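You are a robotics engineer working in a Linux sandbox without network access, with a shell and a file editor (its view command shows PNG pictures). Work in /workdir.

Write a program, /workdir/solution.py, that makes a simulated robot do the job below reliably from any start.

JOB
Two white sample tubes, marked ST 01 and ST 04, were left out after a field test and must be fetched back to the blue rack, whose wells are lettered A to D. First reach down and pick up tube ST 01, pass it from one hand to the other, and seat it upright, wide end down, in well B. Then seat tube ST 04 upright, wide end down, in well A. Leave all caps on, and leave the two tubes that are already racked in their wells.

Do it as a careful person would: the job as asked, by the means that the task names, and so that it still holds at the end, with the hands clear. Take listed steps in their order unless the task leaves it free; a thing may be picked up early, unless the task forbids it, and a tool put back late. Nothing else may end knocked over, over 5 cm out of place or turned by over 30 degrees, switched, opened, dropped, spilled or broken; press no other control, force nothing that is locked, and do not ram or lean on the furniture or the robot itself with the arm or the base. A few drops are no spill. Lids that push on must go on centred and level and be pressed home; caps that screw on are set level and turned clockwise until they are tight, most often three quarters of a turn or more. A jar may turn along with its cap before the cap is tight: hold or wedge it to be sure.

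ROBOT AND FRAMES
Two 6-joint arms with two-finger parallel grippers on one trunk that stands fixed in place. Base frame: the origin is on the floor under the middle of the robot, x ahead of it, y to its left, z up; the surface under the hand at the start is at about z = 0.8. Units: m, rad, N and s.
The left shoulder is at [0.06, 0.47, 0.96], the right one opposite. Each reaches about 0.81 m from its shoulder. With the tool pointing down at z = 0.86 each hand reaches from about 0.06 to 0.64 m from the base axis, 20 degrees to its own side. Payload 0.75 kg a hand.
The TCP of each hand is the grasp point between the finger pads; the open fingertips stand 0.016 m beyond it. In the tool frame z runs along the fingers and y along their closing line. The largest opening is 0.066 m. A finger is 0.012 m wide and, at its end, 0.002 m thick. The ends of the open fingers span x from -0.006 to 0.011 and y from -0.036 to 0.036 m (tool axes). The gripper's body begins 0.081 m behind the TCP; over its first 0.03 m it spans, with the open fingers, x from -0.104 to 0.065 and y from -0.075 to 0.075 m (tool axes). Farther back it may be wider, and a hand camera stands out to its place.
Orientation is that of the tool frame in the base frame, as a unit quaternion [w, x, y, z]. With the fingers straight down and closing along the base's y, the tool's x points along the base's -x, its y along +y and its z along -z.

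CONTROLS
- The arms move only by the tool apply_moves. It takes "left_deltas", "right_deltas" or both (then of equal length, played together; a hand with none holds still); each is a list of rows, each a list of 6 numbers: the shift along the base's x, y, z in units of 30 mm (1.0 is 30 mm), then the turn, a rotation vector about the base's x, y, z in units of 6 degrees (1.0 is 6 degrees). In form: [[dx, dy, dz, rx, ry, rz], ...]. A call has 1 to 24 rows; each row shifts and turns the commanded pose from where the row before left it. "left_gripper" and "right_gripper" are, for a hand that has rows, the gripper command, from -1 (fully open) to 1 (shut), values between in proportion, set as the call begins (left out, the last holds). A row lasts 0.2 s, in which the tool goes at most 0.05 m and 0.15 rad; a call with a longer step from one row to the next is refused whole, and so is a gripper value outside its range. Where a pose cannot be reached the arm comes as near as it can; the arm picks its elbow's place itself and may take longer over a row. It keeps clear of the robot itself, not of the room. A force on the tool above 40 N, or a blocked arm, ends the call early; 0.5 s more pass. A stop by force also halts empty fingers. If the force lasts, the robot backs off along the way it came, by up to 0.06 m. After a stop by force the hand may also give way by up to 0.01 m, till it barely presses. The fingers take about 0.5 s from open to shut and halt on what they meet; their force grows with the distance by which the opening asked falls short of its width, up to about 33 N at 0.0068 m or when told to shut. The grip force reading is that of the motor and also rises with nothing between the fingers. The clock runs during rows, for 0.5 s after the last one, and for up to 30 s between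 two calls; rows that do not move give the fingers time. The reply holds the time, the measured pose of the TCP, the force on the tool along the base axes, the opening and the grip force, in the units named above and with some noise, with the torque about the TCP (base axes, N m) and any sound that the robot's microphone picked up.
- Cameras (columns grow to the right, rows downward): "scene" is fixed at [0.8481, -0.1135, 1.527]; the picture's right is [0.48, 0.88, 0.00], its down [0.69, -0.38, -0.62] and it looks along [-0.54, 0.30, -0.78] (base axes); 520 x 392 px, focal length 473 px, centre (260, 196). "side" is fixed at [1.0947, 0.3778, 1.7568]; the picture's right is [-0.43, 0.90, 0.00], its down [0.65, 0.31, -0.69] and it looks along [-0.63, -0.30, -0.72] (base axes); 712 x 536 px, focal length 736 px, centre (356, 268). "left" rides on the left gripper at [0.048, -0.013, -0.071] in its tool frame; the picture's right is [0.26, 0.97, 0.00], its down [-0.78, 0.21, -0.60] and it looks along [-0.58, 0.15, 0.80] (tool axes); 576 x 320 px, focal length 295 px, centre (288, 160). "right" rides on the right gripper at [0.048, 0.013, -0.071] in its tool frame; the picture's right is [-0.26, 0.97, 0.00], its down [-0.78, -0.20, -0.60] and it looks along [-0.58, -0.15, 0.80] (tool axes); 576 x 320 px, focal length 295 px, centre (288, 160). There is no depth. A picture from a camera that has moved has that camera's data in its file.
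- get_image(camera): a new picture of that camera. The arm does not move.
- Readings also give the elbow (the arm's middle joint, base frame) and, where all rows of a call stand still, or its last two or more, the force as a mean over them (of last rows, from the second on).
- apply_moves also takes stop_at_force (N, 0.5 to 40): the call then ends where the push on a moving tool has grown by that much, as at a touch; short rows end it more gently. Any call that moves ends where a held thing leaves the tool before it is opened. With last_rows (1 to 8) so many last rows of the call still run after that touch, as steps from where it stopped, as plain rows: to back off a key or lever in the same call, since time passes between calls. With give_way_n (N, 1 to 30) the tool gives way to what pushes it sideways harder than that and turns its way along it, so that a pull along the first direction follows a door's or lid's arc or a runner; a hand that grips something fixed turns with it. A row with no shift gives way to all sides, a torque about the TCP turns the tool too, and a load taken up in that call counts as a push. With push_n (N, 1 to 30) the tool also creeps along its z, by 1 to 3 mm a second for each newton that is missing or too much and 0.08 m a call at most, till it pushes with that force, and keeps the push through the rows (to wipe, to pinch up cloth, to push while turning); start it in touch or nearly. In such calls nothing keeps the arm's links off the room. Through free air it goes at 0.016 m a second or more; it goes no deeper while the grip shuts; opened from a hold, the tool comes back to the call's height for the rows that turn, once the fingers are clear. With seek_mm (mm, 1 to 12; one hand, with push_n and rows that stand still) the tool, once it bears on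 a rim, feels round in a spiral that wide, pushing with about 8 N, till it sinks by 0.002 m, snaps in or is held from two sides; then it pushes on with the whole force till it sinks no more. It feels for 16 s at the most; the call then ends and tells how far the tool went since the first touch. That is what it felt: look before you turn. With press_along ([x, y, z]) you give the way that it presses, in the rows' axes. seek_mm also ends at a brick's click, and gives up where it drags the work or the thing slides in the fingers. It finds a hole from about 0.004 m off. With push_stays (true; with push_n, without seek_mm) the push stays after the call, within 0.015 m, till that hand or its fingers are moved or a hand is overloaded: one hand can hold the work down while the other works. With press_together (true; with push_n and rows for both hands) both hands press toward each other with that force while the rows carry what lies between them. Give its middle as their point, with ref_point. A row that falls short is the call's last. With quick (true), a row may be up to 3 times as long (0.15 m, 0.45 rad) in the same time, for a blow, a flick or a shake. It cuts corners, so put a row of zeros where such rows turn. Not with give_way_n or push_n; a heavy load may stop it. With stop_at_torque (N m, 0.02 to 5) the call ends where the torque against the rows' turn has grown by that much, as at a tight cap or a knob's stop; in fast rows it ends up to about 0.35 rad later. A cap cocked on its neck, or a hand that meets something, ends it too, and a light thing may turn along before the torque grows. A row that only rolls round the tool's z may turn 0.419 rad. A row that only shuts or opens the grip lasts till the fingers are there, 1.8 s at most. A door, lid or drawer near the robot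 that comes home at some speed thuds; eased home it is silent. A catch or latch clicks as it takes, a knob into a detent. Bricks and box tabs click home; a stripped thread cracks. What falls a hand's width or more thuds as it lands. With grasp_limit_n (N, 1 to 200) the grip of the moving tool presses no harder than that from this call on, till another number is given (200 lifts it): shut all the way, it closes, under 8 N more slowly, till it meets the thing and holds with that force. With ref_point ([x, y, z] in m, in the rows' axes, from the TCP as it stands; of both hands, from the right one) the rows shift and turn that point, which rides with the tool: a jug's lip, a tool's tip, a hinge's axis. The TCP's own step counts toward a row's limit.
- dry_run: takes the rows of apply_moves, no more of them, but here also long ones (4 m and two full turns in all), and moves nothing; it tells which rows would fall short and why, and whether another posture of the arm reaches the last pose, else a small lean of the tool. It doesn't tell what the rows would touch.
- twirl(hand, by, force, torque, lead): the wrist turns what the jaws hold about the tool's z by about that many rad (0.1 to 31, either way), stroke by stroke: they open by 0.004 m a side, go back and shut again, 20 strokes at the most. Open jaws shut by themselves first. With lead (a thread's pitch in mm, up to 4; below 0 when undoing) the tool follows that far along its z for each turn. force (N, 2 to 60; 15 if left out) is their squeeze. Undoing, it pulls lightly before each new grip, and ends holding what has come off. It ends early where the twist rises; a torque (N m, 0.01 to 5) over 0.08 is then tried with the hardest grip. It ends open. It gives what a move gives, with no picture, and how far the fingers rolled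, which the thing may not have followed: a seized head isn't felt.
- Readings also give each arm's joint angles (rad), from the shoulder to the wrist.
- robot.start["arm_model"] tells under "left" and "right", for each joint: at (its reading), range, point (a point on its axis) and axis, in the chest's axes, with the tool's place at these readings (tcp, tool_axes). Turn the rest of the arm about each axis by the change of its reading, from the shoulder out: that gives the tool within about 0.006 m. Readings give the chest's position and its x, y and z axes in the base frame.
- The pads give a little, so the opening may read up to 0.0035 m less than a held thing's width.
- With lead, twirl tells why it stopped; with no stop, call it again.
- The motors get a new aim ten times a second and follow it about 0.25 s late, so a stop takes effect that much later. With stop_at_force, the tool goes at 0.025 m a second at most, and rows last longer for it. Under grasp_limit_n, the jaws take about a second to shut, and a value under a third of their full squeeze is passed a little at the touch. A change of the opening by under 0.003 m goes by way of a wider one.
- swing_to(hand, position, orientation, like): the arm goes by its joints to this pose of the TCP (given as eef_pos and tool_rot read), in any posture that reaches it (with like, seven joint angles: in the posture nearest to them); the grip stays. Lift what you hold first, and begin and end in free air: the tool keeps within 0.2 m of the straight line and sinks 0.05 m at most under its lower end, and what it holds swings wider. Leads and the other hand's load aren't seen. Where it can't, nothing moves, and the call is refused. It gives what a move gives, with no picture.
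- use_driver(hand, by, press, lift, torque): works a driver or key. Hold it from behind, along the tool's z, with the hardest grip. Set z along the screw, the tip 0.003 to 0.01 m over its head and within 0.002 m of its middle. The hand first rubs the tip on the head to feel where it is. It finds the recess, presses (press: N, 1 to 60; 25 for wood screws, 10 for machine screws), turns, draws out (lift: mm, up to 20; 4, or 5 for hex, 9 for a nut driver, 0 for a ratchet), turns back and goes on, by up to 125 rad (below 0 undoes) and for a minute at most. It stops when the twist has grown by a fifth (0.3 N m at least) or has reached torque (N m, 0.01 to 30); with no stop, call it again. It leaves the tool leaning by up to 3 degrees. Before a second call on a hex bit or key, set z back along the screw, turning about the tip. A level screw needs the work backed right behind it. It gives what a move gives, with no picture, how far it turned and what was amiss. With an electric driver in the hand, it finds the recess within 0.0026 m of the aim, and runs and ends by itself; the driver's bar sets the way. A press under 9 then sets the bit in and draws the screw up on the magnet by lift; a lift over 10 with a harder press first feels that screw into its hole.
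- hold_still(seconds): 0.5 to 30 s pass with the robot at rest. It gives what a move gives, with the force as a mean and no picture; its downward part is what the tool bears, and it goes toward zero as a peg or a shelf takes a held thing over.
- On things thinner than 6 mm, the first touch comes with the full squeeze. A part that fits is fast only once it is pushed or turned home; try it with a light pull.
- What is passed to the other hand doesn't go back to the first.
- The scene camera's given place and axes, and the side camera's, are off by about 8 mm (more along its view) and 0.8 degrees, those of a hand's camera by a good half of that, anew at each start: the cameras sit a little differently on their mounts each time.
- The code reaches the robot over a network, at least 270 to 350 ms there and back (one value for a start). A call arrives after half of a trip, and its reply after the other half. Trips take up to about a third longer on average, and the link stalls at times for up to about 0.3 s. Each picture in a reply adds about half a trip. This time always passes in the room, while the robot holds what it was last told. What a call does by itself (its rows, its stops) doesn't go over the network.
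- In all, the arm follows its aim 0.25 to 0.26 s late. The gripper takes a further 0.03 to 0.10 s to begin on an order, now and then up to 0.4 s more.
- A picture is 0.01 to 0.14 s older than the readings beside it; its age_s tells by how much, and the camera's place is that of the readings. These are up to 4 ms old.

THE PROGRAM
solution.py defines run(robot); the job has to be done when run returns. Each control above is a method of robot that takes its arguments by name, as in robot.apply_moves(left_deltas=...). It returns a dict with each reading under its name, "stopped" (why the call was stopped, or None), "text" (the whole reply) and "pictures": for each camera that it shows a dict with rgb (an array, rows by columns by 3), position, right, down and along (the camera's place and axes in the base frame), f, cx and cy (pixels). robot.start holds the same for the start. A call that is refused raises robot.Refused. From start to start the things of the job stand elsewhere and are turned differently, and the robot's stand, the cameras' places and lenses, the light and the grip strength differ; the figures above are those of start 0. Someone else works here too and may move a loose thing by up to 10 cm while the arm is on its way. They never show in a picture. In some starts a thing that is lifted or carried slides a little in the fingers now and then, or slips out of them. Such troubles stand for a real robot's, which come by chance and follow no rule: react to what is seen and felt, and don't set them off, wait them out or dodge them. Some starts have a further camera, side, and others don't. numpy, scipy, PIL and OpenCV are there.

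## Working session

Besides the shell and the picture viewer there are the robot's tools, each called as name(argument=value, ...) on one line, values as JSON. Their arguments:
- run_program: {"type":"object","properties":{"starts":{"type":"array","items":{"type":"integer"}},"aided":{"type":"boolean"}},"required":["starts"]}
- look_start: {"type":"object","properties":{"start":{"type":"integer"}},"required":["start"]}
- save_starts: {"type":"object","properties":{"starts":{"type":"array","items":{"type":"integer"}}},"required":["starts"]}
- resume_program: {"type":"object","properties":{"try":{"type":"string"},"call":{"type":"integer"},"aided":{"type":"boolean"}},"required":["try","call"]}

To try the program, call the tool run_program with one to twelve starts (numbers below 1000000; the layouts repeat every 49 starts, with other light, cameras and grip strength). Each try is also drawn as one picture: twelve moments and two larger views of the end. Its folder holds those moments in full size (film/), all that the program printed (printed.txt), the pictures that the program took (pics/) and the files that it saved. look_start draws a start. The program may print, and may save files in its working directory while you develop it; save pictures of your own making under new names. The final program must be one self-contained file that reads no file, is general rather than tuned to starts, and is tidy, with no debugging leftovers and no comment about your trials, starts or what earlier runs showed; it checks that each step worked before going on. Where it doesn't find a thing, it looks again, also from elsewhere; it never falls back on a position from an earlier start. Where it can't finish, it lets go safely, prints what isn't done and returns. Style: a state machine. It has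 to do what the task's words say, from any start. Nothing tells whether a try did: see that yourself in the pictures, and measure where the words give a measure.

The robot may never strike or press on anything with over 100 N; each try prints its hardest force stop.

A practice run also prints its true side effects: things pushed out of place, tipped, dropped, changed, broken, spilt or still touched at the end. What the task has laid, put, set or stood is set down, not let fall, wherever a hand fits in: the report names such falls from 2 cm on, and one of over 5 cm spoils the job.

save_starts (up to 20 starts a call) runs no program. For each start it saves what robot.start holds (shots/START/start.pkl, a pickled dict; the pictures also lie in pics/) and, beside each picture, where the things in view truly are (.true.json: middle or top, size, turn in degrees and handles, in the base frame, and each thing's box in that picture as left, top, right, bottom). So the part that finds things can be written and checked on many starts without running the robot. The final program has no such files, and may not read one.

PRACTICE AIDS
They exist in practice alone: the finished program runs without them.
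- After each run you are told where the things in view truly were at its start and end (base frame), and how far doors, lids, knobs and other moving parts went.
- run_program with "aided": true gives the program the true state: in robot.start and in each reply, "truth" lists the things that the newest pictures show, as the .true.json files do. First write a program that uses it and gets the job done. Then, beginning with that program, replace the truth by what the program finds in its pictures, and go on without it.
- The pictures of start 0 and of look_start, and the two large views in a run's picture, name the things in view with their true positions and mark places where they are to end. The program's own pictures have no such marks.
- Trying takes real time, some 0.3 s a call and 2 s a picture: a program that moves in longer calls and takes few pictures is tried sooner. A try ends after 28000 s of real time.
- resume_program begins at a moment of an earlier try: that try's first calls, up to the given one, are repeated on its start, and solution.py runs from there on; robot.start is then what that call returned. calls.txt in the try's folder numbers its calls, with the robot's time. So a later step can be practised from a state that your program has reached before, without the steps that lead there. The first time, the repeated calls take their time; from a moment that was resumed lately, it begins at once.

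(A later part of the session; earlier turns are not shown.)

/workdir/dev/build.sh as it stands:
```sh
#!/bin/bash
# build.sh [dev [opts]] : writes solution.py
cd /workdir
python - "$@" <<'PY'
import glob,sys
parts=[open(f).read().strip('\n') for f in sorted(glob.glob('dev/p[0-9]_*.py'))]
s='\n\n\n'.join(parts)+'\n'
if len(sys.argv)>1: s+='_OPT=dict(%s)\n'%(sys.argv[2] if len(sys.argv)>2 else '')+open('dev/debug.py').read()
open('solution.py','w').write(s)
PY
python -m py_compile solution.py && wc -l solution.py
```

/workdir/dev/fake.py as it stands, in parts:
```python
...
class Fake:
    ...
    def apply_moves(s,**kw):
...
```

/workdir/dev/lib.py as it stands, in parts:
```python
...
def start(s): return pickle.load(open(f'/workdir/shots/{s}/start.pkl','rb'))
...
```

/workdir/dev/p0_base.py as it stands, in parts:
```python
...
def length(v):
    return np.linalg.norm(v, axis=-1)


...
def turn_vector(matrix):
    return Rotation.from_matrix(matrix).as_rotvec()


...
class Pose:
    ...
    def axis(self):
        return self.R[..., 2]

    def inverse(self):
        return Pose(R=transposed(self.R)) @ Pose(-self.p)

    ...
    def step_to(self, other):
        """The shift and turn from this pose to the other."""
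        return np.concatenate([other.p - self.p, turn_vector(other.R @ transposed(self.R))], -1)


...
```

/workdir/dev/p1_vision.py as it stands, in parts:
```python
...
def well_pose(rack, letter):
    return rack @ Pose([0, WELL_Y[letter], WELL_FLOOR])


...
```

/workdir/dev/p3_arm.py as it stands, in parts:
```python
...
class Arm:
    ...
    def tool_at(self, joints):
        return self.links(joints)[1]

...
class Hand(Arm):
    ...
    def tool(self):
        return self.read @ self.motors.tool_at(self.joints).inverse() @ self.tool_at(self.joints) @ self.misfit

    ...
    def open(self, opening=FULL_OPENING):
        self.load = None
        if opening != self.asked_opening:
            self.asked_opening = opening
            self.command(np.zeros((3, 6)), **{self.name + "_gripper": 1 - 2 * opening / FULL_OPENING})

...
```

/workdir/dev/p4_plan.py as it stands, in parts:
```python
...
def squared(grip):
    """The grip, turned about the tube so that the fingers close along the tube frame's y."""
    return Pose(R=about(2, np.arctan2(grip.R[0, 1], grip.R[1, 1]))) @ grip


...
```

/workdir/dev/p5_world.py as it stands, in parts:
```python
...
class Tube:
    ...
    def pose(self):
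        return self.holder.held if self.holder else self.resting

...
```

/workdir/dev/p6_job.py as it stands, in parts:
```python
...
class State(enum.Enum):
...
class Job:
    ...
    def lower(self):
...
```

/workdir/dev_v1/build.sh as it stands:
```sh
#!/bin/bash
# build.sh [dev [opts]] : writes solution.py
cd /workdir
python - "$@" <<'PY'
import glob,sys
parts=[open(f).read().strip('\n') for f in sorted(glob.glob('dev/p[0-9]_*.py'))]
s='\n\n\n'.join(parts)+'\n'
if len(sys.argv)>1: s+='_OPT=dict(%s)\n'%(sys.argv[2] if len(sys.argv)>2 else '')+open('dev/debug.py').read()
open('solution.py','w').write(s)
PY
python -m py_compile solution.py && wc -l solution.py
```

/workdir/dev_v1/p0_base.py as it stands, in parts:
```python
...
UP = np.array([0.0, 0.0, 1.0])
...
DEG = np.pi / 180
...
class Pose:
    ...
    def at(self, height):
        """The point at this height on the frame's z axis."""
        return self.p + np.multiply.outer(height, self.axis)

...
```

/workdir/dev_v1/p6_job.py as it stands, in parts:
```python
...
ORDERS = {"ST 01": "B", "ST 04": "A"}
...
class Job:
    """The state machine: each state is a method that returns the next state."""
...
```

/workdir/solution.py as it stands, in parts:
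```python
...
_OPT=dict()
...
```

```bash
cd /workdir/dev; cat p6_job.py; cat debug.py
```

```text
# ---------------------------------------------------------------------- the job

ORDERS = {"ST 01": "B", "ST 04": "A"}
TO_BE_PASSED = "ST 01"
PITCHES = (8, 15, 22, 29, 36)
GIVING_GRIPS = side_grips({0.155: 0, 0.097: 1}, PITCHES[:4])
TAKING_GRIPS = side_grips({0.097: 0, 0.082: 0.8, 0.155: 0}, PITCHES[:4])
SEATING_GRIPS = side_grips({0.125: 0, 0.105: 0.2, 0.145: 0.2}, PITCHES)
LYING_GRIPS = side_grips({0.125: 0, 0.105: 0.2, 0.145: 0.2}, (0, 10, 20, 30), depth=-0.007)
MOST_FRESH_STARTS = 20


class State(enum.Enum):
    SURVEY = "find the rack and the tubes"
    IDENTIFY = "read the labels"
    CHOOSE = "choose the next tube and the hand for it"
    REACH = "reach for the tube"
    GRASP = "grasp the tube"
    LIFT = "lift the tube"
    PRESENT = "hold the tube out to the other hand"
    LET_GO = "leave the tube to the other hand"
    HOVER = "bring the tube over its well"
    OBSERVE = "bring the free hand's camera to the well"
    ALIGN = "line the tube up with its well"
    LOWER = "lower the tube into its well"
    RELEASE = "release the tube"
    PUT_DOWN = "stand the tube on the table"
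    DRAW_BACK = "draw the hands back for a fresh start"
    FINISH = "take the hands clear"
    GIVE_UP = "let go safely"
    DONE = "done"


class Job:
    """The state machine: each state is a method that returns the next state."""

    def __init__(self, robot):
        self.world = World(robot)
        self.failures = Setback, robot.Refused
        self.tube = self.hand = None  # the tube whose turn it is, and the hand that is to grasp it
        self.grips = []               # the grips that it may use, with their costs
        self.stance = None            # the tool pose that it is bound for
        self.after_lift = None        # the state that is due while the tube is held
        self.fresh_starts = 0

    def run(self):
        state = State.SURVEY
        while state is not State.DONE:
            try:
                state = getattr(self, state.name.lower())()
            except self.failures as failure:
                print(f"Could not {state.value}: {failure}")
                for hand in self.world.hands:
                    hand.shun()
                state = State.DRAW_BACK
        for line in self.left_undone() or ["Both tubes are seated in their wells."]:
            print(line)

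    def left_undone(self):
        tubes = self.world.tubes
        lines = [f"Not done: {name} is not seated in well {letter}." for name, letter in ORDERS.items()
                 if not any(tube.name == name and self.is_seated(tube) for tube in tubes)]
        if not any(tube.name == TO_BE_PASSED and tube.receiver for tube in tubes):
            lines.append(f"Not done: {TO_BE_PASSED} has not been passed from hand to hand.")
        return lines + [f"Not done: the {hand.name} hand found no safe place to put its tube down."
                        for hand in self.world.hands if hand.load]

    @property
    def well(self):
        return well_pose(self.world.rack, ORDERS[self.tube.name])

    def is_seated(self, tube):
        return (tube.set_down and not tube.lost and self.world.well_holding(tube.pose) == ORDERS[tube.name]
                and tube.pose.p[2] < TABLE_Z + WELL_FLOOR + 0.007 and tube.pose.axis[2] > np.cos(4 * DEG))

    # Taking stock.

    def survey(self):
        self.world.survey()
        return State.CHOOSE if self.world.tubes[0].name else State.IDENTIFY

    def identify(self):
        world = self.world
        for view in itertools.chain(world.fixed_views(), map(world.glance, world.hands)):
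            world.read_labels(view)
        for attempt in range(12):
            if world.name_tubes():
                return State.CHOOSE
            tube = min(world.tubes, key=lambda tube: tube.sides_seen.sum() + 8 * RANDOM.random())
            if tube.sides_seen.all():
                tube.sides_seen[:] = False
            hands = sorted(world.hands, key=lambda hand: length(hand.shoulder - tube.middle))
            hand = hands[int(attempt % 3 == 2 and length(hands[1].shoulder - tube.middle) < 0.75)]

            def appeal(eyes):
                steepness = np.abs(unit(eyes - tube.middle) @ tube.pose.axis)
                return (0.25 * (tube.sides_facing(eyes) & ~tube.sides_seen).sum(1)
                        - 20 * np.maximum(length(eyes - tube.middle) / np.sqrt(1 - steepness ** 2) - 0.4, 0))

            if world.look_at(hand, tube.pose.at(np.linspace(0.05, 0.19, 5)), appeal, tube):
                world.watch()
                world.read_labels(world.glance(hand))
            else:
                world.park(hand.other)
        raise Setback("no label could be read")

    def seatable(self, hand, grips):
        """These grips, with what it costs this hand to seat the tube in each added."""
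        things = self.world.things(self.tube)
        return [(grip, cost + best_stance(hand, self.well, grip, things, NARROW_OPENING, 0.07)[0])
                for grip, cost in grips]

    def taking_grips(self, taker, giver_grip):
        return self.seatable(taker, [(grip, cost) for grip, cost in TAKING_GRIPS
                                     if abs(grip.p[2] - giver_grip.p[2]) > 0.045])

    def ways(self, hand):
        """What this hand could do with the tube: the state that would follow the lift, and the grips for that."""
        tube = self.tube
        if tube.pose.axis[2] > 0.97:
            if tube.receiver is hand or not (tube.receiver or tube.name == TO_BE_PASSED):
                yield State.HOVER, self.seatable(hand, SEATING_GRIPS)
            if tube.receiver is not hand:
                yield State.PRESENT, [(grip, cost + 4 + min(more for _, more in self.taking_grips(hand.other, grip)))
                                      for grip, cost in GIVING_GRIPS]
        surcharge = 25 + 3 * (tube.receiver is hand.other)
        yield State.PUT_DOWN, ([(grip, cost + surcharge) for grip, cost in SEATING_GRIPS]
                               + [(grip, cost + surcharge + 1) for grip, cost in LYING_GRIPS])

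    def choose(self):
        world = self.world
        if self.tube and self.tube.holder:
            return self.after_lift
        waiting = [tube for name in ORDERS for tube in world.tubes if tube.name == name and not self.is_seated(tube)]
        if not waiting:
            return State.FINISH
        self.tube = tube = waiting[0]
        cost, self.hand, self.after_lift, self.grips = min(
            ((best_grasp(hand, tube.pose, grips, world.things(tube))[0], hand, state, grips)
             for hand in world.hands for state, grips in self.ways(hand)), key=lambda plan: plan[0])
        if not np.isfinite(cost):
            raise Setback(f"{tube.name} is out of reach")
        if not world.park(self.hand.other) and world.park(self.hand):
            world.park(self.hand.other)
        return State.REACH

    # Grasping, from the table or from the other hand.

    def reach(self):
        world, hand, tube = self.world, self.hand, self.tube
        _, self.stance, opening = best_grasp(hand, tube.pose, self.grips, world.obstacles(hand, tube))
        if not self.stance:
            raise Setback("there is no room for the hand")
        ready = self.stance.shifted(STAND_OFF * backward(self.stance, tube.pose))
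        if not tube.holder:
            overhead = np.r_[ready.p[:2], TABLE_Z + 0.3]
            if world.look_at(hand, tube.pose.at(np.linspace(0.02, 0.19, 5)),
                             lambda eyes: -12 * length(eyes - overhead), tube):
                world.watch()
                if not world.sight(world.glance(hand), tube, 0.015, 3 * DEG):
                    raise Setback("the hand's camera does not show the tube")
        hand.open(opening)
        world.bring(hand, ready)
        return State.GRASP

    def grasp(self):
        world, hand, tube = self.world, self.hand, self.tube
        back, sighted = backward(self.stance, tube.pose), False
        if not tube.holder:
            world.watch()
        for gap, shift, tilt in ((0.042, 0.012, 3 * DEG), (0, 0.005, 1.5 * DEG), (0, 0.003, DEG)):
            if world.sight(world.hand_view(hand), tube, shift if sighted else 0.012, tilt):
                sighted = True
            elif gap or sighted:
                world.watch()
            else:
                raise Setback("the hand's camera does not show the tube")
            hand.glide(self.stance.shifted(gap * back), tube.pose.axis, across=0.004 if gap else 0.002)
        if not hand.close():
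            raise Setback("the fingers have missed the tube")
        hand.load = hand.tool.inverse() @ tube.pose
        giver, tube.holder, tube.set_down = tube.holder, hand, False
        if giver:
            giver.load, tube.receiver, self.after_lift = None, hand, State.HOVER
        return State.LET_GO if giver else State.LIFT

    def lift(self):
        self.hand.glide(self.hand.tool.shifted(0.05 * UP))
        self.world.check_grip(self.tube)
        return self.after_lift

    def present(self):
        world, giver = self.world, self.tube.holder
        self.hand, self.grips = giver.other, self.taking_grips(giver.other, giver.load.inverse())
        grip, cost = min(self.grips, key=lambda option: option[1], default=(None, np.inf))
        tool = np.isfinite(cost) and meeting_place(giver, grip, world.things(), world.taken_places())
        if not tool:
            return State.PUT_DOWN
        world.park(self.hand)
        world.bring(giver, tool)
        world.check_grip(self.tube)
        return State.REACH

    def let_go(self):
        giver = self.hand.other
        giver.open()
        giver.glide(giver.tool.shifted(STAND_OFF * backward(giver.tool, self.tube.pose)))
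        return State.HOVER

    # Seating.

    def hover(self):
        world, hand, well = self.world, self.tube.holder, self.well
        world.check_grip(self.tube)
        cost, self.stance = best_stance(hand, well, hand.load.inverse(), world.things(), NARROW_OPENING, 0.07)
        if not np.isfinite(cost):
            return State.PUT_DOWN
        aside = sum(unit((well.p - tube.pose.p) * [1, 1, 0]) for tube in world.resting()
                    if length(well.p - tube.pose.p) < 0.1)
        world.bring(hand, self.stance.shifted(0.075 * UP + 0.02 * aside))
        return State.OBSERVE

    def observe(self):
        world, hand, well = self.world, self.tube.holder, self.well
        fixed_sight = unit(next(iter(world.fixed.values())).p - well.p)

        def appeal(eyes):
            sights = eyes - well.at(WELL_DEPTH)
            return (2 * ramp(angle_between(sights, fixed_sight), 60 * DEG) - 14 * length(sights)
                    - 3 * np.abs(unit(sights)[:, 2] - 0.65))

        points = np.vstack([well.point(0.03 * SIDES[::9] + WELL_DEPTH * UP), world.rack.point([[0, 0, WELL_RIM]]),
                            well.at(np.array([0.05, 0.09, 0.13, 0.17]))])
        ahead = hand.solve(self.stance.shifted(np.outer([0, STAND_OFF], backward(self.stance, well))))
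        for _ in range(3):
            if not world.look_at(hand.other, points, appeal, self.tube, hand.spheres(ahead).reshape(-1, 4)):
                break
            view = world.glance(hand.other)
            if view.tied and view.look(points[:6])[1].all():
                break
            hand.other.shun()
        return State.ALIGN

    def measure(self, shift, tilt):
        """Notes how the tube is seen to lie in the hand; gives its pose in its well's frame."""
        hand = self.tube.holder
        seen = self.world.measure_at_rack(self.tube, hand.other, shift, tilt)
        hand.load = hand.tool.inverse() @ seen
        return self.well.inverse() @ seen

    def steer(self, height, **options):
        """Moves the tube upright onto its well's axis, its foot so high above the floor. Tells whether it got down."""
        hand, goal = self.tube.holder, self.well.shifted(height * UP)
        hand.glide(lining_up(hand.held, goal) @ hand.tool, **options)
        return hand.held.p[2] < goal.p[2] + 0.004

    def align(self):
        self.measure(0.012, 3 * DEG)
        self.steer(WELL_DEPTH + 0.022)
        self.measure(0.006, 1.5 * DEG)
        for attempt in range(6):
            self.steer(WELL_DEPTH + 0.007, across=0.0008, along=0.003)
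            seen = self.measure(0.004, 1.5 * DEG)
            if length(seen.p[:2]) < 0.0013 + 0.0002 * attempt and angle_between(seen.axis, UP) < 2 * DEG:
                return State.LOWER
        raise Setback("the tube does not come to rest over the well")

    def lower(self):
        for height in (WELL_DEPTH + 0.001, WELL_DEPTH - 0.005, WELL_DEPTH - 0.011):
            if not self.steer(height, pace=0.003, across=0.0015, along=0.003):
                break
        seen = self.measure(0.004, 1.5 * DEG)
        if seen.p[2] > WELL_DEPTH - 0.004 or length(seen.p[:2]) > 0.006:
            raise Setback("the tube has not gone into the well")
        for _ in range(3):
            self.steer(-0.001, pace=0.004, across=0.002, along=0.002)
            if self.measure(0.004, 1.5 * DEG).p[2] < 0.005:
                return State.RELEASE
        raise Setback("the tube does not reach the well's floor")

    def leave(self):
        """Opens the hand a little and draws it back from the tube, which stays where it is."""
        tube, hand = self.tube, self.tube.holder
        tube.resting, tube.holder = tube.pose, None
        hand.open(NARROW_OPENING)
        hand.glide(hand.tool.shifted(STAND_OFF * backward(hand.tool, Pose())))
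        hand.open()

    def release(self):
        tube, observer = self.tube, self.tube.holder.other
        tube.set_down = True
        self.leave()
        tube.resting = self.world.measure_at_rack(tube, observer, 0.004, 2 * DEG)
        if not self.is_seated(tube):
            tube.set_down = False
            raise Setback("the tube is not seated")
        return State.CHOOSE

    # Starting afresh, and ending.

    def put_down(self):
        world, hand = self.world, self.tube.holder
        tool = standing_place(hand, world.things(), world.taken_places())
        if not tool:
            raise Setback("there is no room on the table")
        world.bring(hand, tool.shifted(0.06 * UP))
        world.check_grip(self.tube)
        hand.glide(lining_up(hand.held, Pose((*hand.held.p[:2], TABLE_Z + 0.025))) @ hand.tool)
        hand.touch_down()
        self.leave()
        return State.DRAW_BACK

    def draw_back(self):
        for hand in sorted(self.world.hands, key=lambda hand: bool(hand.load)):
            hand.doubt = FLAW_DOUBT
            with contextlib.suppress(*self.failures):
                self.world.withdraw(hand)
                if not hand.load:
                    hand.open()
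        self.fresh_starts += 1
        return State.SURVEY if self.fresh_starts < MOST_FRESH_STARTS else State.GIVE_UP

    def finish(self):
        for hand in self.world.hands * 2:
            self.world.park(hand)
        self.world.watch()
        return State.DONE

    def give_up(self):
        self.world.unsure = False
        for _ in range(3):
            with contextlib.suppress(*self.failures):
                if any(hand.load for hand in self.world.hands):
                    self.put_down()
            self.draw_back()
        return State.DONE


def run(robot):
    Job(robot).run()


# ---- dev hooks (not part of the final program)
import pickle as _pk, time as _time, traceback as _tb
_LOG=open('log.txt','w'); _S=dict(truth=None,t=0,n=0,pics=0,job=None,k=0)
def _log(*a): print('%6.1f #%d'%(_S['t'],_S['n']),*a,file=_LOG,flush=True)
def _mm(v): return np.round(np.asarray(v)*1000,1).tolist()
def _dg(v): return np.round(np.asarray(v)/DEG,1).tolist()
class _Proxy:
    def __init__(s,r):
        s.r=r; s.start=dict(r.start); s.Refused=r.Refused; _S['truth']=r.start.get('truth'); s.rec=open('replies.pkl','wb')
        if _OPT.get('noside'): s.start['pictures']={k:v for k,v in s.start['pictures'].items() if k!='side'}
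        _pk.dump(s.start,s.rec)
    def __getattr__(s,name):
        def call(**kw):
            try: r=getattr(s.r,name)(**kw)
            except s.r.Refused as e: _log('REFUSED',name,e,_dg(kw.get('like',0))); raise
            _S['n']+=1; _S['t']=r.get('t',_S['t']); _pk.dump((name,kw,r),s.rec); s.rec.flush()
            if name=='get_image':
                _S['pics']+=1
                if r.get('truth'):
                    _S['truth']=r['truth']
                    if kw['camera'] in ('scene','side'):
                        now=[(t['centre'],t.get('tilt')) for t in r['truth'] if t['name'] in('sample tube','blue tube rack')]
                        new=[x for x in now if all(length(np.subtract(x[0],y))>.004 for y in _S['truths'])]
                        _S['truths']+=[x[0] for x in new]
                        if new: _log('  truth new',new)
            for l in r.get('text','').split('\n'):
                if 'out of reach' in l or 'sound' in l or 'heard' in l: _log('TEXT',l)
            if r.get('stopped'): _log('STOPPED',r['stopped'])
            if 'sound' in r and r['sound']: _log('SOUND',r['sound'])
            return r
        return call
_S['truths']=[]
def _true_tubes():
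    return [t for t in (_S['truth'] or []) if t['name']=='sample tube']
def _wrap(cls,name,after):
    f=getattr(cls,name)
    def g(self,*a,**k):
        T=_time.process_time(); r=f(self,*a,**k); after(self,r,_time.process_time()-T,*a,**k); return r
    setattr(cls,name,g)
for _st in State:
    if _st is not State.DONE:
        def _mk(name):
            f=getattr(Job,name)
            def g(self):
                _log('==',name.upper(),self.hand and self.hand.name,self.tube and self.tube.name)
                try: return f(self)
                except Setback as e: _log('!! SETBACK',e); raise
            setattr(Job,name,g)
        _mk(_st.name.lower())
_tt=track_tube
def track_tube(views,expected,shift,tilt):
    f=_tt(views,expected,shift,tilt); _S['k']+=1
    _pk.dump(dict(views=[(v.image.astype(np.uint8),v.camera.p,v.camera.R,v.f,v.centre) for v in views],expected=(expected.p,expected.R),shift=shift,tilt=tilt,got=f and (f.pose.p,f.pose.R),truth=_S['truth']),open('trk%03d.pkl'%_S['k'],'wb'))
    _log('  track',_S['k'],f and ('like %.2f %d/%d'%(f.likeness,f.found,f.in_sight),_mm(f.pose.at(.125)-expected.at(.125)),_dg(f.pose.axis-expected.axis)))
    return f
_so=slide_of
def slide_of(v,p):
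    r=_so(v,p); _S['k']+=1; _log('  slide',_S['k'],r)
    _pk.dump(dict(views=[(v.image.astype(np.uint8),v.camera.p,v.camera.R,v.f,v.centre)],expected=(p.p,p.R),got=r is not None and (p.at(r),p.R) or None,truth=_S['truth']),open('trk%03d.pkl'%_S['k'],'wb'))
    return r
_rl=read_label
def read_label(v,p):
    r=_rl(v,p); _log('  label',np.round(p.p,2),r); return r
def _after_measure(self,r,T,hand,tube,well,*a):
    s=well.inverse()@r; tr=''; W=[t for t in _S['truth'] or [] if t['name']=='rack well '+ORDERS[tube.name]]
    if W and _true_tubes():
        w=np.array(W[0]['top']); t=min(_true_tubes(),key=lambda t:length(np.array(t['centre'])-w-s.at(.095))); tr=('TRUE c',_mm(np.array(t['centre'])-w-.095*UP),'tilt',t['tilt'],'ft',t['foot_top_z'])
    _log('  measure foot',_mm(s.p),'c',_mm(s.at(.095)-.095*UP),'tilt',_dg(s.axis[:2]),*tr)
_wrap(World,'measure_at_well',_after_measure)
_wrap(World,'tie_to_rack',lambda s,r,T,v,h=None,*a: _log('  tie',h and h.name,r and (r.found,r.in_sight,_mm(r.pose.p-s.rack.p))))
_wrap(World,'take_stock',lambda s,r,T,*a: _log('  stock',r,np.round(s.rack.p,3),[(t.name,np.round(t.pose.p,3).tolist(),np.round(t.pose.axis,2).tolist()) for t in s.tubes],[(t['centre'],t['tilt']) for t in _true_tubes() if t['centre'][2]<.9]))
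_wrap(Hand,'correct',lambda s,r,T,*a: _log('  error',s.name,_mm(s.tool.p-s.read.p),_dg(turn_vector(s.error.R))))
_wrap(Hand,'route',lambda s,r,T,g,o: _log('  route',s.name,None if r is None else len(r),'cpu %.1f'%T,'q',_dg(g),'p',np.round(s.tool_at(g).p,3)))
_wrap(Hand,'travel',lambda s,r,T,c: _log('  arrived',s.name,'miss',_mm(s.tool_at(c[-1]).p-s.read.p),'dq',_dg(c[-1]-s.joints)))
_wrap(Hand,'glide',lambda s,r,T,g,*a,**k: _log('  glided',s.name,r,'lead',_dg(s.aim-s.joints),'miss',_mm(g.p-s.tool.p),_dg(s.tool.step_to(g)[3:])))
_wrap(Hand,'close',lambda s,r,T: _log('  closed',s.name,s.opening))
def _grip(h):
    g=squared(h.load.inverse()); return 'h %.1f off %s pitch %.1f roll %.1f'%(g.p[2]*1000,_mm(g.p[:2]),np.arcsin(-g.R[2,2])/DEG,np.arcsin(g.R[2,1])/DEG)
_wrap(World,'check_grip',lambda s,r,T,h: _log('  grip',h.name,_grip(h),h.opening))
def run(robot):
    T=_time.time(); p=_Proxy(robot)
    try: Job(p).run()
    except Exception: _log(_tb.format_exc()); print(_tb.format_exc()[-600:])
    _log('END real %.0f cpu %.0f pics %d'%(_time.time()-T,_time.process_time(),_S['pics']))
```

```bash
cd /workdir/dev; cat fake.py; cat rep.py; cat lib.py; cat summ.py
```

```text
# kinematic stand-in: no pictures, perfect perception; checks planning
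import os; os.environ['OMP_NUM_THREADS']='1'; os.environ['OPENBLAS_NUM_THREADS']='1'
from lib import *
class Fake:
    class Refused(Exception): pass
    def __init__(s,n):
        s.start=start(n); s.arm={h:Arm(h,s.start) for h in('left','right')}; s.q={h:np.delete(s.start[h+'_joint angles'],2) for h in s.arm}; s.w={h:.066 for h in s.arm}; s.rows=0; s.maxdq=0
    def swing_to(s,hand,position,orientation,like):
        s.q[hand]=np.delete(like,2); s.rows+=8; return s.apply_moves()
    def apply_moves(s,**kw):
        r={'stopped':None,'text':''}
        for h,a in s.arm.items():
            if h+'_gripper' in kw: s.w[h]=max(.014,(1-kw[h+'_gripper'])*.033)
            t=a.tool_at(s.q[h])
            for row in kw.get(h+'_deltas',[]):
                st=np.array(row)*np.repeat([.03,6*DEG],3); assert length(st[:3])<.05 and length(st[3:])<.15,st
                t=t.nudged(st,t.p); q=a.solve(Pose(t.p[None],t.R),s.q[h])[0]; s.rows+=1
                if not np.isfinite(q).all(): q=a.refine(s.q[h],t,UP)
                s.maxdq=max(s.maxdq,np.abs(q-s.q[h]).max()); s.q[h]=q
            t=a.tool_at(s.q[h]); x,y,z,w=Rotation.from_matrix(t.R).as_quat()
            r.update({h+'_eef_pos':t.p,h+'_tool_rot':[w,x,y,z],h+'_joint angles':np.insert(s.q[h],2,0),h+'_width':s.w[h]})
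        return r
class FV:
    tied=True
    def look(s,p): return None,np.ones(len(p),bool)
def lying(x,y,yaw): return tube_pose(np.array([x,y,TABLE_Z+.014]),np.array([np.cos(yaw),np.sin(yaw),-.052]))
def trial(n,change=None,fail=()):
    Hand.shoulder_lead=lambda *a:0
    Hand.touch_down=lambda h: h.glide(h.tool.shifted((TABLE_Z-h.held.p[2])*UP))
    f=Fake(n); j=Job(f); w=j.world; w.rack,loose=truth(n); fail=list(fail)
    for t,(p,_),nm in zip(w.tubes,loose,ORDERS): t.resting=Pose(p); t.name=nm; t.lost=False
    note=change(w) if change else ''
    for t,l in zip(w.racked,'CD'): t.resting=well_pose(w.rack,l); t.lost=False
    out=[]; cnt=[0]; w.unsure=False
    def watch(): cnt[0]+=1
    w.survey=lambda:None; w.watch=watch; w.hand_view=w.glance=lambda h:FV(); w.check_grip=lambda t:None
    def sight(v,t,s,_):
        if s==.003 and fail and fail[0]=='grasp'+'H'*bool(t.holder): fail.pop(0); raise Setback('test')
        return True
    def meas(t,o,s,_):
        if fail and fail[0]=='in' and t.holder and t.pose.p[2]<.83: fail.pop(0); raise Setback('test')
        return t.pose
    w.sight=sight; w.measure_at_rack=meas
    g=j.grasp
    def grasp():
        r=g(); h=j.hand; s=squared(h.load.inverse()); out.append('%s h%.0f p%.0f q3 %.0f q4 %.0f c%.0f z%.2f'%(h.name[0],s.p[2]*1000,np.arcsin(-s.R[2,2])/DEG,*(h.joints[3:5]/DEG),1000*h.clearance(h.joints[None],w.obstacles(h,j.tube),None,False)[0],h.tool.p[2])); return r
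    j.grasp=grasp; rl=j.release
    def release():
        h=j.tube.holder; o=h.other; e=(o.tool@o.mount).p-j.well.p
        out.append('S q3 %.0f q4 %.0f c%.0f st%.2f obs az%.0f el%.0f d%.2f'%(*(h.joints[3:5]/DEG),1000*h.clearance(h.joints[None],w.things(),.04,False)[0],h.stretch(h.tool),np.arctan2(e[1],e[0])/DEG,np.arcsin(unit(e)[2])/DEG,length(e))); return rl()
    j.release=release
    import io; buf=io.StringIO(); T=time.time()
    with contextlib.redirect_stdout(buf): j.run()
    L=buf.getvalue().strip().split('\n'); L=[l for l in dict.fromkeys(L) if not l.startswith('Both') and not l.endswith('test')]
    print(n,note,'%.0fs rows %d w%d dq %.2f fs%d'%(time.time()-T,f.rows,cnt[0],f.maxdq,j.fresh_starts),' | '.join(out),L or '',flush=True)
if __name__=='__main__':
    for n in eval(sys.argv[1]): trial(n)
from lib import *
def replies(run):
    f=open(run+'/replies.pkl','rb'); out=[]
    while True:
        try: out.append(pickle.load(f))
        except EOFError: return out
def trk(run,k):
    d=pickle.load(open(f'{run}/trk{k:03d}.pkl','rb')); vs=[]
    for im,p,R,f,c in d['views']:
        v=View.__new__(View); v.image=im.astype(np.float32); v.camera=Pose(p,R); v.f=f; v.centre=c; vs.append(v)
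    return vs,Pose(*d['expected']),d['got'] and Pose(*d['got']),d
if __name__=='__main__':
    run=sys.argv[1]; ims=[]
    for k in eval(sys.argv[2]):
        vs,e,g,d=trk(run,k)
        for v in vs: ims.append((draw(v,[tube_edges(g or e,v)],2,int(sys.argv[4]) if len(sys.argv)>4 else None),f'{k} {"got" if g else "EXP"}'))
    c=int(sys.argv[3]) if len(sys.argv)>3 else 3
    mont(ims,'/workdir/dev/m0.png',c,1500//c,int(1500//c*(.56 if len(sys.argv)<5 else 1.2)))
import glob,pickle,json,os,sys,time
sys.path.insert(0,'/workdir/dev')
for _f in sorted(glob.glob('/workdir/dev/p[0-9]_*.py')): exec(compile(open(_f).read(),_f,'exec'))
from mont import mont
def q2R(q): return Rotation.from_quat([q[1],q[2],q[3],q[0]]).as_matrix()
def start(s): return pickle.load(open(f'/workdir/shots/{s}/start.pkl','rb'))
def truth(s):
    T={}
    for f in glob.glob(f'/workdir/shots/{s}/pics/*.true.json'):
        for t in json.load(open(f))['things']: T[(t['name'],tuple(t.get('centre',t.get('top'))))]=t
    A=[np.array(k[1]) for k in T if k[0]=='rack well A'][0]
    loose=sorted([(np.array(k[1])-[0,0,.095],t['yaw']) for k,t in T.items() if k[0]=='sample tube' and k[1][2]<.9],key=lambda a:-a[0][0])
    return Pose(A-[0,.099,.008]),loose
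def draw(view,edgesets,k=2,box=None):
    im=cv2.resize(view.image[...,:3]*(.6+.4*view.image[...,3:]),None,fx=k,fy=k,interpolation=cv2.INTER_CUBIC).clip(0,255).astype(np.uint8).copy(); allp=[]
    for e in edgesets:
        for p in e.points:
            uv=(view.project(p)+.5)*k-.5
            if np.abs(uv).max()<5000: cv2.polylines(im,[(uv*16).astype(np.int32)],False,(0,255,0),1,cv2.LINE_AA,4); allp.append(uv)
    if box and allp:
        a=np.vstack(allp); lo=np.maximum(a.min(0)-box*k,0).astype(int); hi=(a.max(0)+box*k).astype(int)
        c=im[lo[1]:hi[1],lo[0]:hi[0]]
        if c.size: im=c
    return im
def hand_view(pic,r,h,cal=None):
    """returns view with camera corrected by finger calibration"""
    v=View(pic); tool=Pose(r[h+'_eef_pos'],q2R(r[h+'_tool_rot']))
    if cal is None:
        f=fit_fingers(v,tool,r[h+'_width']); cal=f.pose.inverse()@v.camera; v.ffit=f
    v.camera=tool@cal; v.cal=cal; v.tool=tool
    for s in(-1,1): v.hide(tool.point(finger_corners(s,r[h+'_width'])),3)
    return v
import pickle, json, glob, os, sys
import numpy as np
for s in range(60):
    if not os.path.exists(f'shots/{s}/start.pkl'): continue
    d=pickle.load(open(f'shots/{s}/start.pkl','rb'))
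    cams=list(d['pictures'])
    T={}
    for f in glob.glob(f'shots/{s}/pics/*.true.json'):
        for t in json.load(open(f))['things']:
            k=(t['name'],tuple(t.get('centre',t.get('top'))))
            T[k]=t
    tubes=[(k[1][:2],t['yaw'],t['tilt']) for k,t in T.items() if k[0]=='sample tube' and k[1][2]<0.9]
    A=[k[1] for k in T if k[0]=='rack well A']
    print(s,len(cams),np.round(d['left_eef_pos'],2),np.round(d['right_eef_pos'],2),tubes,A)
```

```bash
cd /workdir/dev; (python fake.py 'range(6,49)' > fake_all.txt 2>&1 &) 
cat > debug.py <<'EOF'


# ---- dev hooks (not part of the final program)
import pickle as _pk, time as _time, traceback as _tb
_LOG=open('log.txt','w'); _S=dict(truth=None,t=0,n=0,pics=0,job=None,k=0,truths=[],state='')
def _log(*a): print('%6.1f #%d'%(_S['t'],_S['n']),*a,file=_LOG,flush=True)
def _mm(v): return np.round(np.asarray(v)*1000,1).tolist()
def _dg(v): return np.round(np.asarray(v)/DEG,1).tolist()
class _Proxy:
    def __init__(s,r):
        s.r=r; s.start=dict(r.start); s.Refused=r.Refused; _S['truth']=r.start.get('truth'); s.rec=open('replies.pkl','wb')
        if _OPT.get('noside'): s.start['pictures']={k:v for k,v in s.start['pictures'].items() if k!='side'}
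        _pk.dump(s.start,s.rec)
    def __getattr__(s,name):
        def call(**kw):
            try: r=getattr(s.r,name)(**kw)
            except s.r.Refused as e: _log('REFUSED',name,e,_dg(kw.get('like',0))); raise
            _S['n']+=1; _S['t']=r.get('t',_S['t']); _pk.dump((name,kw,r if name=='get_image' else {k:v for k,v in r.items() if k!='pictures'}),s.rec); s.rec.flush()
            if name=='get_image':
                _S['pics']+=1
                if r.get('truth'):
                    _S['truth']=r['truth']
                    if kw['camera'] in ('scene','side'):
                        now=[(t['centre'],t.get('tilt')) for t in r['truth'] if t['name'] in('sample tube','blue tube rack')]
                        new=[x for x in now if all(length(np.subtract(x[0],y))>.004 for y in _S['truths'])]
                        _S['truths']+=[x[0] for x in new]
                        if new: _log('  truth new',new)
            for l in r.get('text','').split('\n'):
                if 'out of reach' in l or 'sound' in l or 'heard' in l: _log('TEXT',l)
            if r.get('stopped'): _log('STOPPED',r['stopped'])
            if 'sound' in r and r['sound']: _log('SOUND',r['sound'])
            return r
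        return call
def _true_tubes():
    return [t for t in (_S['truth'] or []) if t['name']=='sample tube']
def _wrap(cls,name,after):
    f=getattr(cls,name)
    def g(self,*a,**k):
        T=_time.process_time(); r=f(self,*a,**k); after(self,r,_time.process_time()-T,*a,**k); return r
    setattr(cls,name,g)
_DROPS=list(_OPT.get('drop',[]))
for _st in State:
    if _st is not State.DONE:
        def _mk(name):
            f=getattr(Job,name)
            def g(self):
                _log('==',name.upper(),self.hand and self.hand.name,self.tube and self.tube.name)
                try:
                    if _DROPS and _DROPS[0]==name and self.tube and self.tube.holder:
                        _DROPS.pop(0); h=self.tube.holder; _log('TEST DROP')
                        h.robot.apply_moves(**{h.name+'_deltas':[[0]*6]*5,h.name+'_gripper':-1.0})
                        h.robot.apply_moves(**{h.name+'_deltas':[[0]*6]*5,h.name+'_gripper':1.0})
                    return f(self)
                except Setback as e: _log('!! SETBACK',e); raise
            setattr(Job,name,g)
        _mk(_st.name.lower())
_tt=track_tube
def track_tube(views,expected,shift,tilt):
    f=_tt(views,expected,shift,tilt); _S['k']+=1
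    _pk.dump(dict(views=[(v.image.astype(np.uint8),v.camera.p,v.camera.R,v.f,v.centre) for v in views],expected=(expected.p,expected.R),shift=shift,tilt=tilt,got=f and (f.pose.p,f.pose.R),truth=_S['truth']),open('trk%03d.pkl'%_S['k'],'wb'))
    _log('  track',_S['k'],''.join(v.hand.name[0] if v.hand else 'F' for v in views),f and ('like %.2f %d/%d'%(f.likeness,f.found,f.in_sight),_mm(f.pose.at(.125)-expected.at(.125)),_dg(f.pose.axis-expected.axis)))
    return f
_rl=read_label
def read_label(v,p):
    r=_rl(v,p); _log('  label',np.round(p.p,2),r); return r
def _after_measure(self,r,T,tube,*a):
    well=well_pose(self.rack,ORDERS[tube.name])
    s=well.inverse()@r; tr=''; W=[t for t in _S['truth'] or [] if t['name']=='rack well '+ORDERS[tube.name]]
    if W and _true_tubes():
        w=np.array(W[0]['top']); t=min(_true_tubes(),key=lambda t:length(np.array(t['centre'])-w-s.at(.095))); tr=('TRUE c',_mm(np.array(t['centre'])-w-.095*UP),'tilt',t['tilt'],'ft',t['foot_top_z'])
    _log('  measure foot',_mm(s.p),'c',_mm(s.at(.095)-.095*UP),'tilt',_dg(s.axis[:2]),*tr)
_wrap(World,'measure_at_rack',_after_measure)
_fr=fit_rack
def fit_rack(v,rack,*a):
    r=_fr(v,rack,*a); _log('  rack',v.hand.name if v.hand else 'F',r and (r.found,r.in_sight,_mm(r.pose.p-rack.p))); return r
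_wrap(World,'survey',lambda s,r,T,*a: _log('  stock',np.round(s.rack.p,3),[(t.name,np.round(t.pose.p,3).tolist(),np.round(t.pose.axis,2).tolist()) for t in s.tubes],[(t['centre'],t['tilt']) for t in _true_tubes() if t['centre'][2]<.9]))
_wrap(World,'stays',lambda s,r,T,v,t: r or _log('  stays',r,t.name,np.round(t.pose.p,3),'cam',np.round(v.camera.p,2)))
_wrap(Hand,'correct',lambda s,r,T,*a: _log('  error',s.name,_mm(s.tool.p-s.read.p),_dg(turn_vector(s.tool.R@s.read.R.T)),'misfit',_mm(s.misfit.p)))
_wrap(Hand,'route',lambda s,r,T,g,o: _log('  route',s.name,None if r is None else len(r),'cpu %.1f'%T,'q',_dg(g),'p',np.round(s.tool_at(g).p,3)))
_wrap(Hand,'travel',lambda s,r,T,c: _log('  arrived',s.name,'miss',_mm(s.tool_at(c).p-s.tool.p),'dq',_dg(c-s.joints)))
_wrap(Hand,'glide',lambda s,r,T,g,*a,**k: _log('  glided',s.name,'lead',_dg(s.aim-s.joints),'miss',_mm(g.p-s.tool.p),_dg(s.tool.step_to(g)[3:])))
_wrap(Hand,'close',lambda s,r,T: _log('  closed',s.name,s.opening))
def _grip(h):
    g=squared(h.load.inverse()); return 'h %.1f off %s pitch %.1f roll %.1f'%(g.p[2]*1000,_mm(g.p[:2]),np.arcsin(-g.R[2,2])/DEG,np.arcsin(g.R[2,1])/DEG)
_wrap(World,'check_grip',lambda s,r,T,t: _log('  grip',t.holder.name,_grip(t.holder),t.holder.opening))
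def run(robot):
    T=_time.time(); p=_Proxy(robot)
    try: Job(p).run()
    except Exception: _log(_tb.format_exc()); print(_tb.format_exc()[-600:])
    _log('END real %.0f cpu %.0f pics %d'%(_time.time()-T,_time.process_time(),_S['pics']))
EOF
./build.sh dev; df -h /workdir | tail -1; du -sh ../runs
```

```text
1959 solution.py
/dev/vda        252G  3.6G   78G   5% /
1.9G	../runs
```

run_program(starts=[16,17,18,24], aided=true)

```text
start 16: the program ran to its end; ended at 688 s after 444 calls; force stops 0; side effects: none; picture: runs/011_start16/film.png
truly, at the start (base frame, m): sample tube middle [0.542, 0.174, 0.895], turned 143.0 degrees; rack well B top [0.534, -0.082, 0.808], turned -90.0 degrees; sample tube middle [0.437, 0.029, 0.895], turned 43.0 degrees; rack well A top [0.534, -0.016, 0.808], turned -90.0 degrees; tube cap middle [0.437, 0.029, 0.986], turned 43.0 degrees; tube cap middle [0.534, -0.148, 0.995], turned -80.0 degrees; tube cap middle [0.534, -0.214, 0.995], turned -105.0 degrees; sample tube middle [0.534, -0.148, 0.903], turned -80.0 degrees; gravel stone middle [0.487, 0.776, 0.805], turned 44.0 degrees; gravel stone middle [0.497, 0.79, 0.803], turned -33.0 degrees; pebble middle [0.496, 0.813, 0.804], turned -47.0 degrees; sample tube middle [0.534, -0.214, 0.903], turned -105.0 degrees; gravel stone middle [0.493, 0.839, 0.805], turned -20.0 degrees; gravel stone middle [0.486, 0.866, 0.804], turned 48.0 degrees; pebble middle [0.517, 0.793, 0.804], turned -64.0 degrees; crust crumb middle [0.519, 0.706, 0.803], turned -22.0 degrees
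truly, at the end (base frame, m): sample tube middle [0.534, -0.082, 0.903], turned -10.0 degrees; rack well B top [0.534, -0.082, 0.808], turned -90.0 degrees; sample tube middle [0.533, -0.017, 0.903], turned 61.0 degrees; rack well A top [0.534, -0.016, 0.808], turned -90.0 degrees; tube cap middle [0.534, -0.214, 0.995], turned -105.0 degrees; tube cap middle [0.534, -0.148, 0.995], turned -80.0 degrees; sample tube middle [0.534, -0.214, 0.903], turned -105.0 degrees; tube cap middle [0.534, -0.082, 0.995], turned -10.0 degrees; sample tube middle [0.534, -0.148, 0.903], turned -80.0 degrees; crust crumb middle [0.554, 0.321, 0.804], turned 0.0 degrees; crust crumb middle [0.519, 0.237, 0.804], turned -37.0 degrees; crust crumb middle [0.505, 0.209, 0.804], turned -71.0 degrees; grey rock core middle [0.545, -0.551, 0.809], turned -90.0 degrees; crust crumb middle [0.584, 0.248, 0.804], turned 28.0 degrees; brown rock core middle [0.545, -0.591, 0.809], turned -90.0 degrees; tube cap middle [0.533, -0.017, 0.995], turned 61.0 degrees
truly, parts that move: tester power switch turns from 0 (shut) to 18 (open) degrees: -0 at the start, -0 to -0 on the way, -0 at the end; green test button slides from 0 (shut) to 4 (open) mm: -0 at the start, -0 to -0 on the way, -0 at the end
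Could not lower the tube into its well: the tube cannot be made out at the rack
Could not bring the tube over its well: there is no clear way for the right hand
Could not bring the tube over its well: there is no clear way for the right hand
Could not bring the tube over its well: there is no clear way for the right hand
Could not bring the tube over its well: there is no clear way for the right hand
Could not bring the tube over its well: there is no clear way for the right hand
Could not bring the tube over its well: there is no clear way for the right hand
Could not bring the tube over its well: there is no clear way for the right hand
Could not bring the tube over its well: there is no clear way for the right hand
Could not bring the tube over its well: there is no clear way for the right hand
Could not bring the tube over its well: there is no clear way for the right hand
Could not bring the tube over its well: there is no clear way for the right hand
Could not bring the tube over its well: there is no clear way for the right hand
Could not lower the tube into its well: the tube cannot be made out at the rack
Could not line the tube up with its well: the tube cannot be made out at the rack
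Both tubes are seated in their wells.

start 17: the program ran to its end; ended at 313 s after 187 calls; force stops 0; side effects: none; picture: runs/011_start17/film.png
truly, at the start (base frame, m): sample tube middle [0.496, 0.174, 0.895], turned 68.0 degrees; rack well B top [0.534, -0.082, 0.808], turned -90.0 degrees; sample tube middle [0.366, 0.044, 0.895], turned 166.0 degrees; rack well A top [0.534, -0.016, 0.808], turned -90.0 degrees; tube cap middle [0.366, 0.044, 0.986], turned 166.0 degrees; tube cap middle [0.534, -0.148, 0.995], turned -80.0 degrees; tube cap middle [0.534, -0.214, 0.995], turned -105.0 degrees; sample tube middle [0.534, -0.148, 0.903], turned -80.0 degrees; tube cap middle [0.496, 0.174, 0.986], turned 68.0 degrees; sample tube middle [0.534, -0.214, 0.903], turned -105.0 degrees; blue tube rack middle [0.53, -0.115, 0.819], turned -90.0 degrees; crust crumb middle [0.505, 0.209, 0.804], turned -71.0 degrees; crust crumb middle [0.519, 0.237, 0.804], turned -37.0 degrees; crust crumb middle [0.564, 0.212, 0.803], turned 82.0 degrees; crust crumb middle [0.554, 0.321, 0.804], turned 0.0 degrees; crust crumb middle [0.677, 0.041, 0.803], turned 41.0 degrees
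truly, at the end (base frame, m): sample tube middle [0.534, -0.082, 0.903], turned -66.0 degrees; rack well B top [0.534, -0.082, 0.808], turned -90.0 degrees; sample tube middle [0.534, -0.015, 0.903], turned 137.0 degrees; rack well A top [0.534, -0.016, 0.808], turned -90.0 degrees; tube cap middle [0.534, -0.214, 0.995], turned -105.0 degrees; tube cap middle [0.534, -0.148, 0.995], turned -80.0 degrees; sample tube middle [0.534, -0.214, 0.903], turned -105.0 degrees; crust crumb middle [0.557, 0.365, 0.804], turned -38.0 degrees; tube cap middle [0.534, -0.082, 0.995], turned -66.0 degrees; crust crumb middle [0.554, 0.321, 0.804], turned 0.0 degrees; crust crumb middle [0.519, 0.237, 0.804], turned -37.0 degrees; sample tube middle [0.534, -0.148, 0.903], turned -80.0 degrees; crust crumb middle [0.505, 0.209, 0.804], turned -71.0 degrees; grey rock core middle [0.545, -0.551, 0.809], turned -90.0 degrees; crust crumb middle [0.584, 0.248, 0.804], turned 28.0 degrees; brown rock core middle [0.545, -0.591, 0.809], turned -90.0 degrees
Both tubes are seated in their wells.

start 18: the program ran to its end; ended at 354 s after 227 calls; force stops 0; side effects: none; picture: runs/011_start18/film.png
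truly, at the start (base frame, m): sample tube middle [0.622, 0.342, 0.895], turned -89.0 degrees; rack well B top [0.534, -0.032, 0.808], turned -90.0 degrees; sample tube middle [0.402, 0.227, 0.895], turned -57.0 degrees; rack well A top [0.534, 0.034, 0.808], turned -90.0 degrees; tube cap middle [0.534, -0.098, 0.995], turned -80.0 degrees; tube cap middle [0.534, -0.164, 0.995], turned -105.0 degrees; sample tube middle [0.534, -0.098, 0.903], turned -80.0 degrees; sample tube middle [0.534, -0.164, 0.903], turned -105.0 degrees; blue tube rack middle [0.53, -0.065, 0.819], turned -90.0 degrees; tube cap middle [0.402, 0.227, 0.986], turned -57.0 degrees
truly, at the end (base frame, m): sample tube middle [0.535, -0.032, 0.903], turned 100.0 degrees; rack well B top [0.534, -0.032, 0.808], turned -90.0 degrees; sample tube middle [0.533, 0.036, 0.903], turned 10.0 degrees; rack well A top [0.534, 0.034, 0.808], turned -90.0 degrees; tube cap middle [0.534, -0.164, 0.995], turned -105.0 degrees; tube cap middle [0.534, -0.098, 0.995], turned -80.0 degrees; sample tube middle [0.534, -0.164, 0.903], turned -105.0 degrees; grey rock core middle [0.545, -0.501, 0.809], turned -90.0 degrees; brown rock core middle [0.545, -0.541, 0.809], turned -90.0 degrees; white core tray middle [0.545, -0.54, 0.806], turned -90.0 degrees; tube cap middle [0.535, -0.032, 0.995], turned 100.0 degrees; tube cap middle [0.533, 0.036, 0.995], turned 10.0 degrees; sample tube middle [0.534, -0.098, 0.903], turned -80.0 degrees; cream rock core middle [0.545, -0.581, 0.809], turned -90.0 degrees
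truly, parts that move: tester power switch turns from 0 (shut) to 18 (open) degrees: -0 at the start, -0 to -0 on the way, -0 at the end
Both tubes are seated in their wells.

start 24: the program ran to its end; ended at 329 s after 211 calls; force stops 0; side effects: none; picture: runs/011_start24/film.png
truly, at the start (base frame, m): sample tube middle [0.502, 0.311, 0.895], turned 154.0 degrees; rack well B top [0.534, -0.032, 0.808], turned -90.0 degrees; sample tube middle [0.335, 0.112, 0.895], turned -67.0 degrees; rack well A top [0.534, 0.034, 0.808], turned -90.0 degrees; tube cap middle [0.335, 0.112, 0.986], turned -67.0 degrees; tube cap middle [0.502, 0.311, 0.986], turned 154.0 degrees; tube cap middle [0.534, -0.098, 0.995], turned -80.0 degrees; tube cap middle [0.534, -0.164, 0.995], turned -105.0 degrees; sample tube middle [0.534, -0.098, 0.903], turned -80.0 degrees; crust crumb middle [0.505, 0.259, 0.804], turned -71.0 degrees; crust crumb middle [0.519, 0.287, 0.804], turned -37.0 degrees; sample tube middle [0.534, -0.164, 0.903], turned -105.0 degrees; crust crumb middle [0.555, 0.247, 0.803], turned 88.0 degrees; crust crumb middle [0.564, 0.262, 0.803], turned 82.0 degrees; blue tube rack middle [0.53, -0.065, 0.819], turned -90.0 degrees; crust crumb middle [0.584, 0.298, 0.804], turned 28.0 degrees
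truly, at the end (base frame, m): sample tube middle [0.534, -0.031, 0.903], turned 11.0 degrees; rack well B top [0.534, -0.032, 0.808], turned -90.0 degrees; sample tube middle [0.533, 0.033, 0.903], turned -100.0 degrees; rack well A top [0.534, 0.034, 0.808], turned -90.0 degrees; tube cap middle [0.534, -0.164, 0.995], turned -105.0 degrees; tube cap middle [0.534, -0.098, 0.995], turned -80.0 degrees; sample tube middle [0.534, -0.164, 0.903], turned -105.0 degrees; crust crumb middle [0.519, 0.287, 0.804], turned -37.0 degrees; crust crumb middle [0.554, 0.371, 0.804], turned 0.0 degrees; crust crumb middle [0.557, 0.415, 0.804], turned -38.0 degrees; grey rock core middle [0.545, -0.501, 0.809], turned -90.0 degrees; crust crumb middle [0.505, 0.259, 0.804], turned -71.0 degrees; brown rock core middle [0.545, -0.541, 0.809], turned -90.0 degrees; white core tray middle [0.545, -0.54, 0.806], turned -90.0 degrees; crust crumb middle [0.594, 0.454, 0.803], turned -38.0 degrees; crust crumb middle [0.564, 0.262, 0.803], turned 82.0 degrees
Both tubes are seated in their wells.
```

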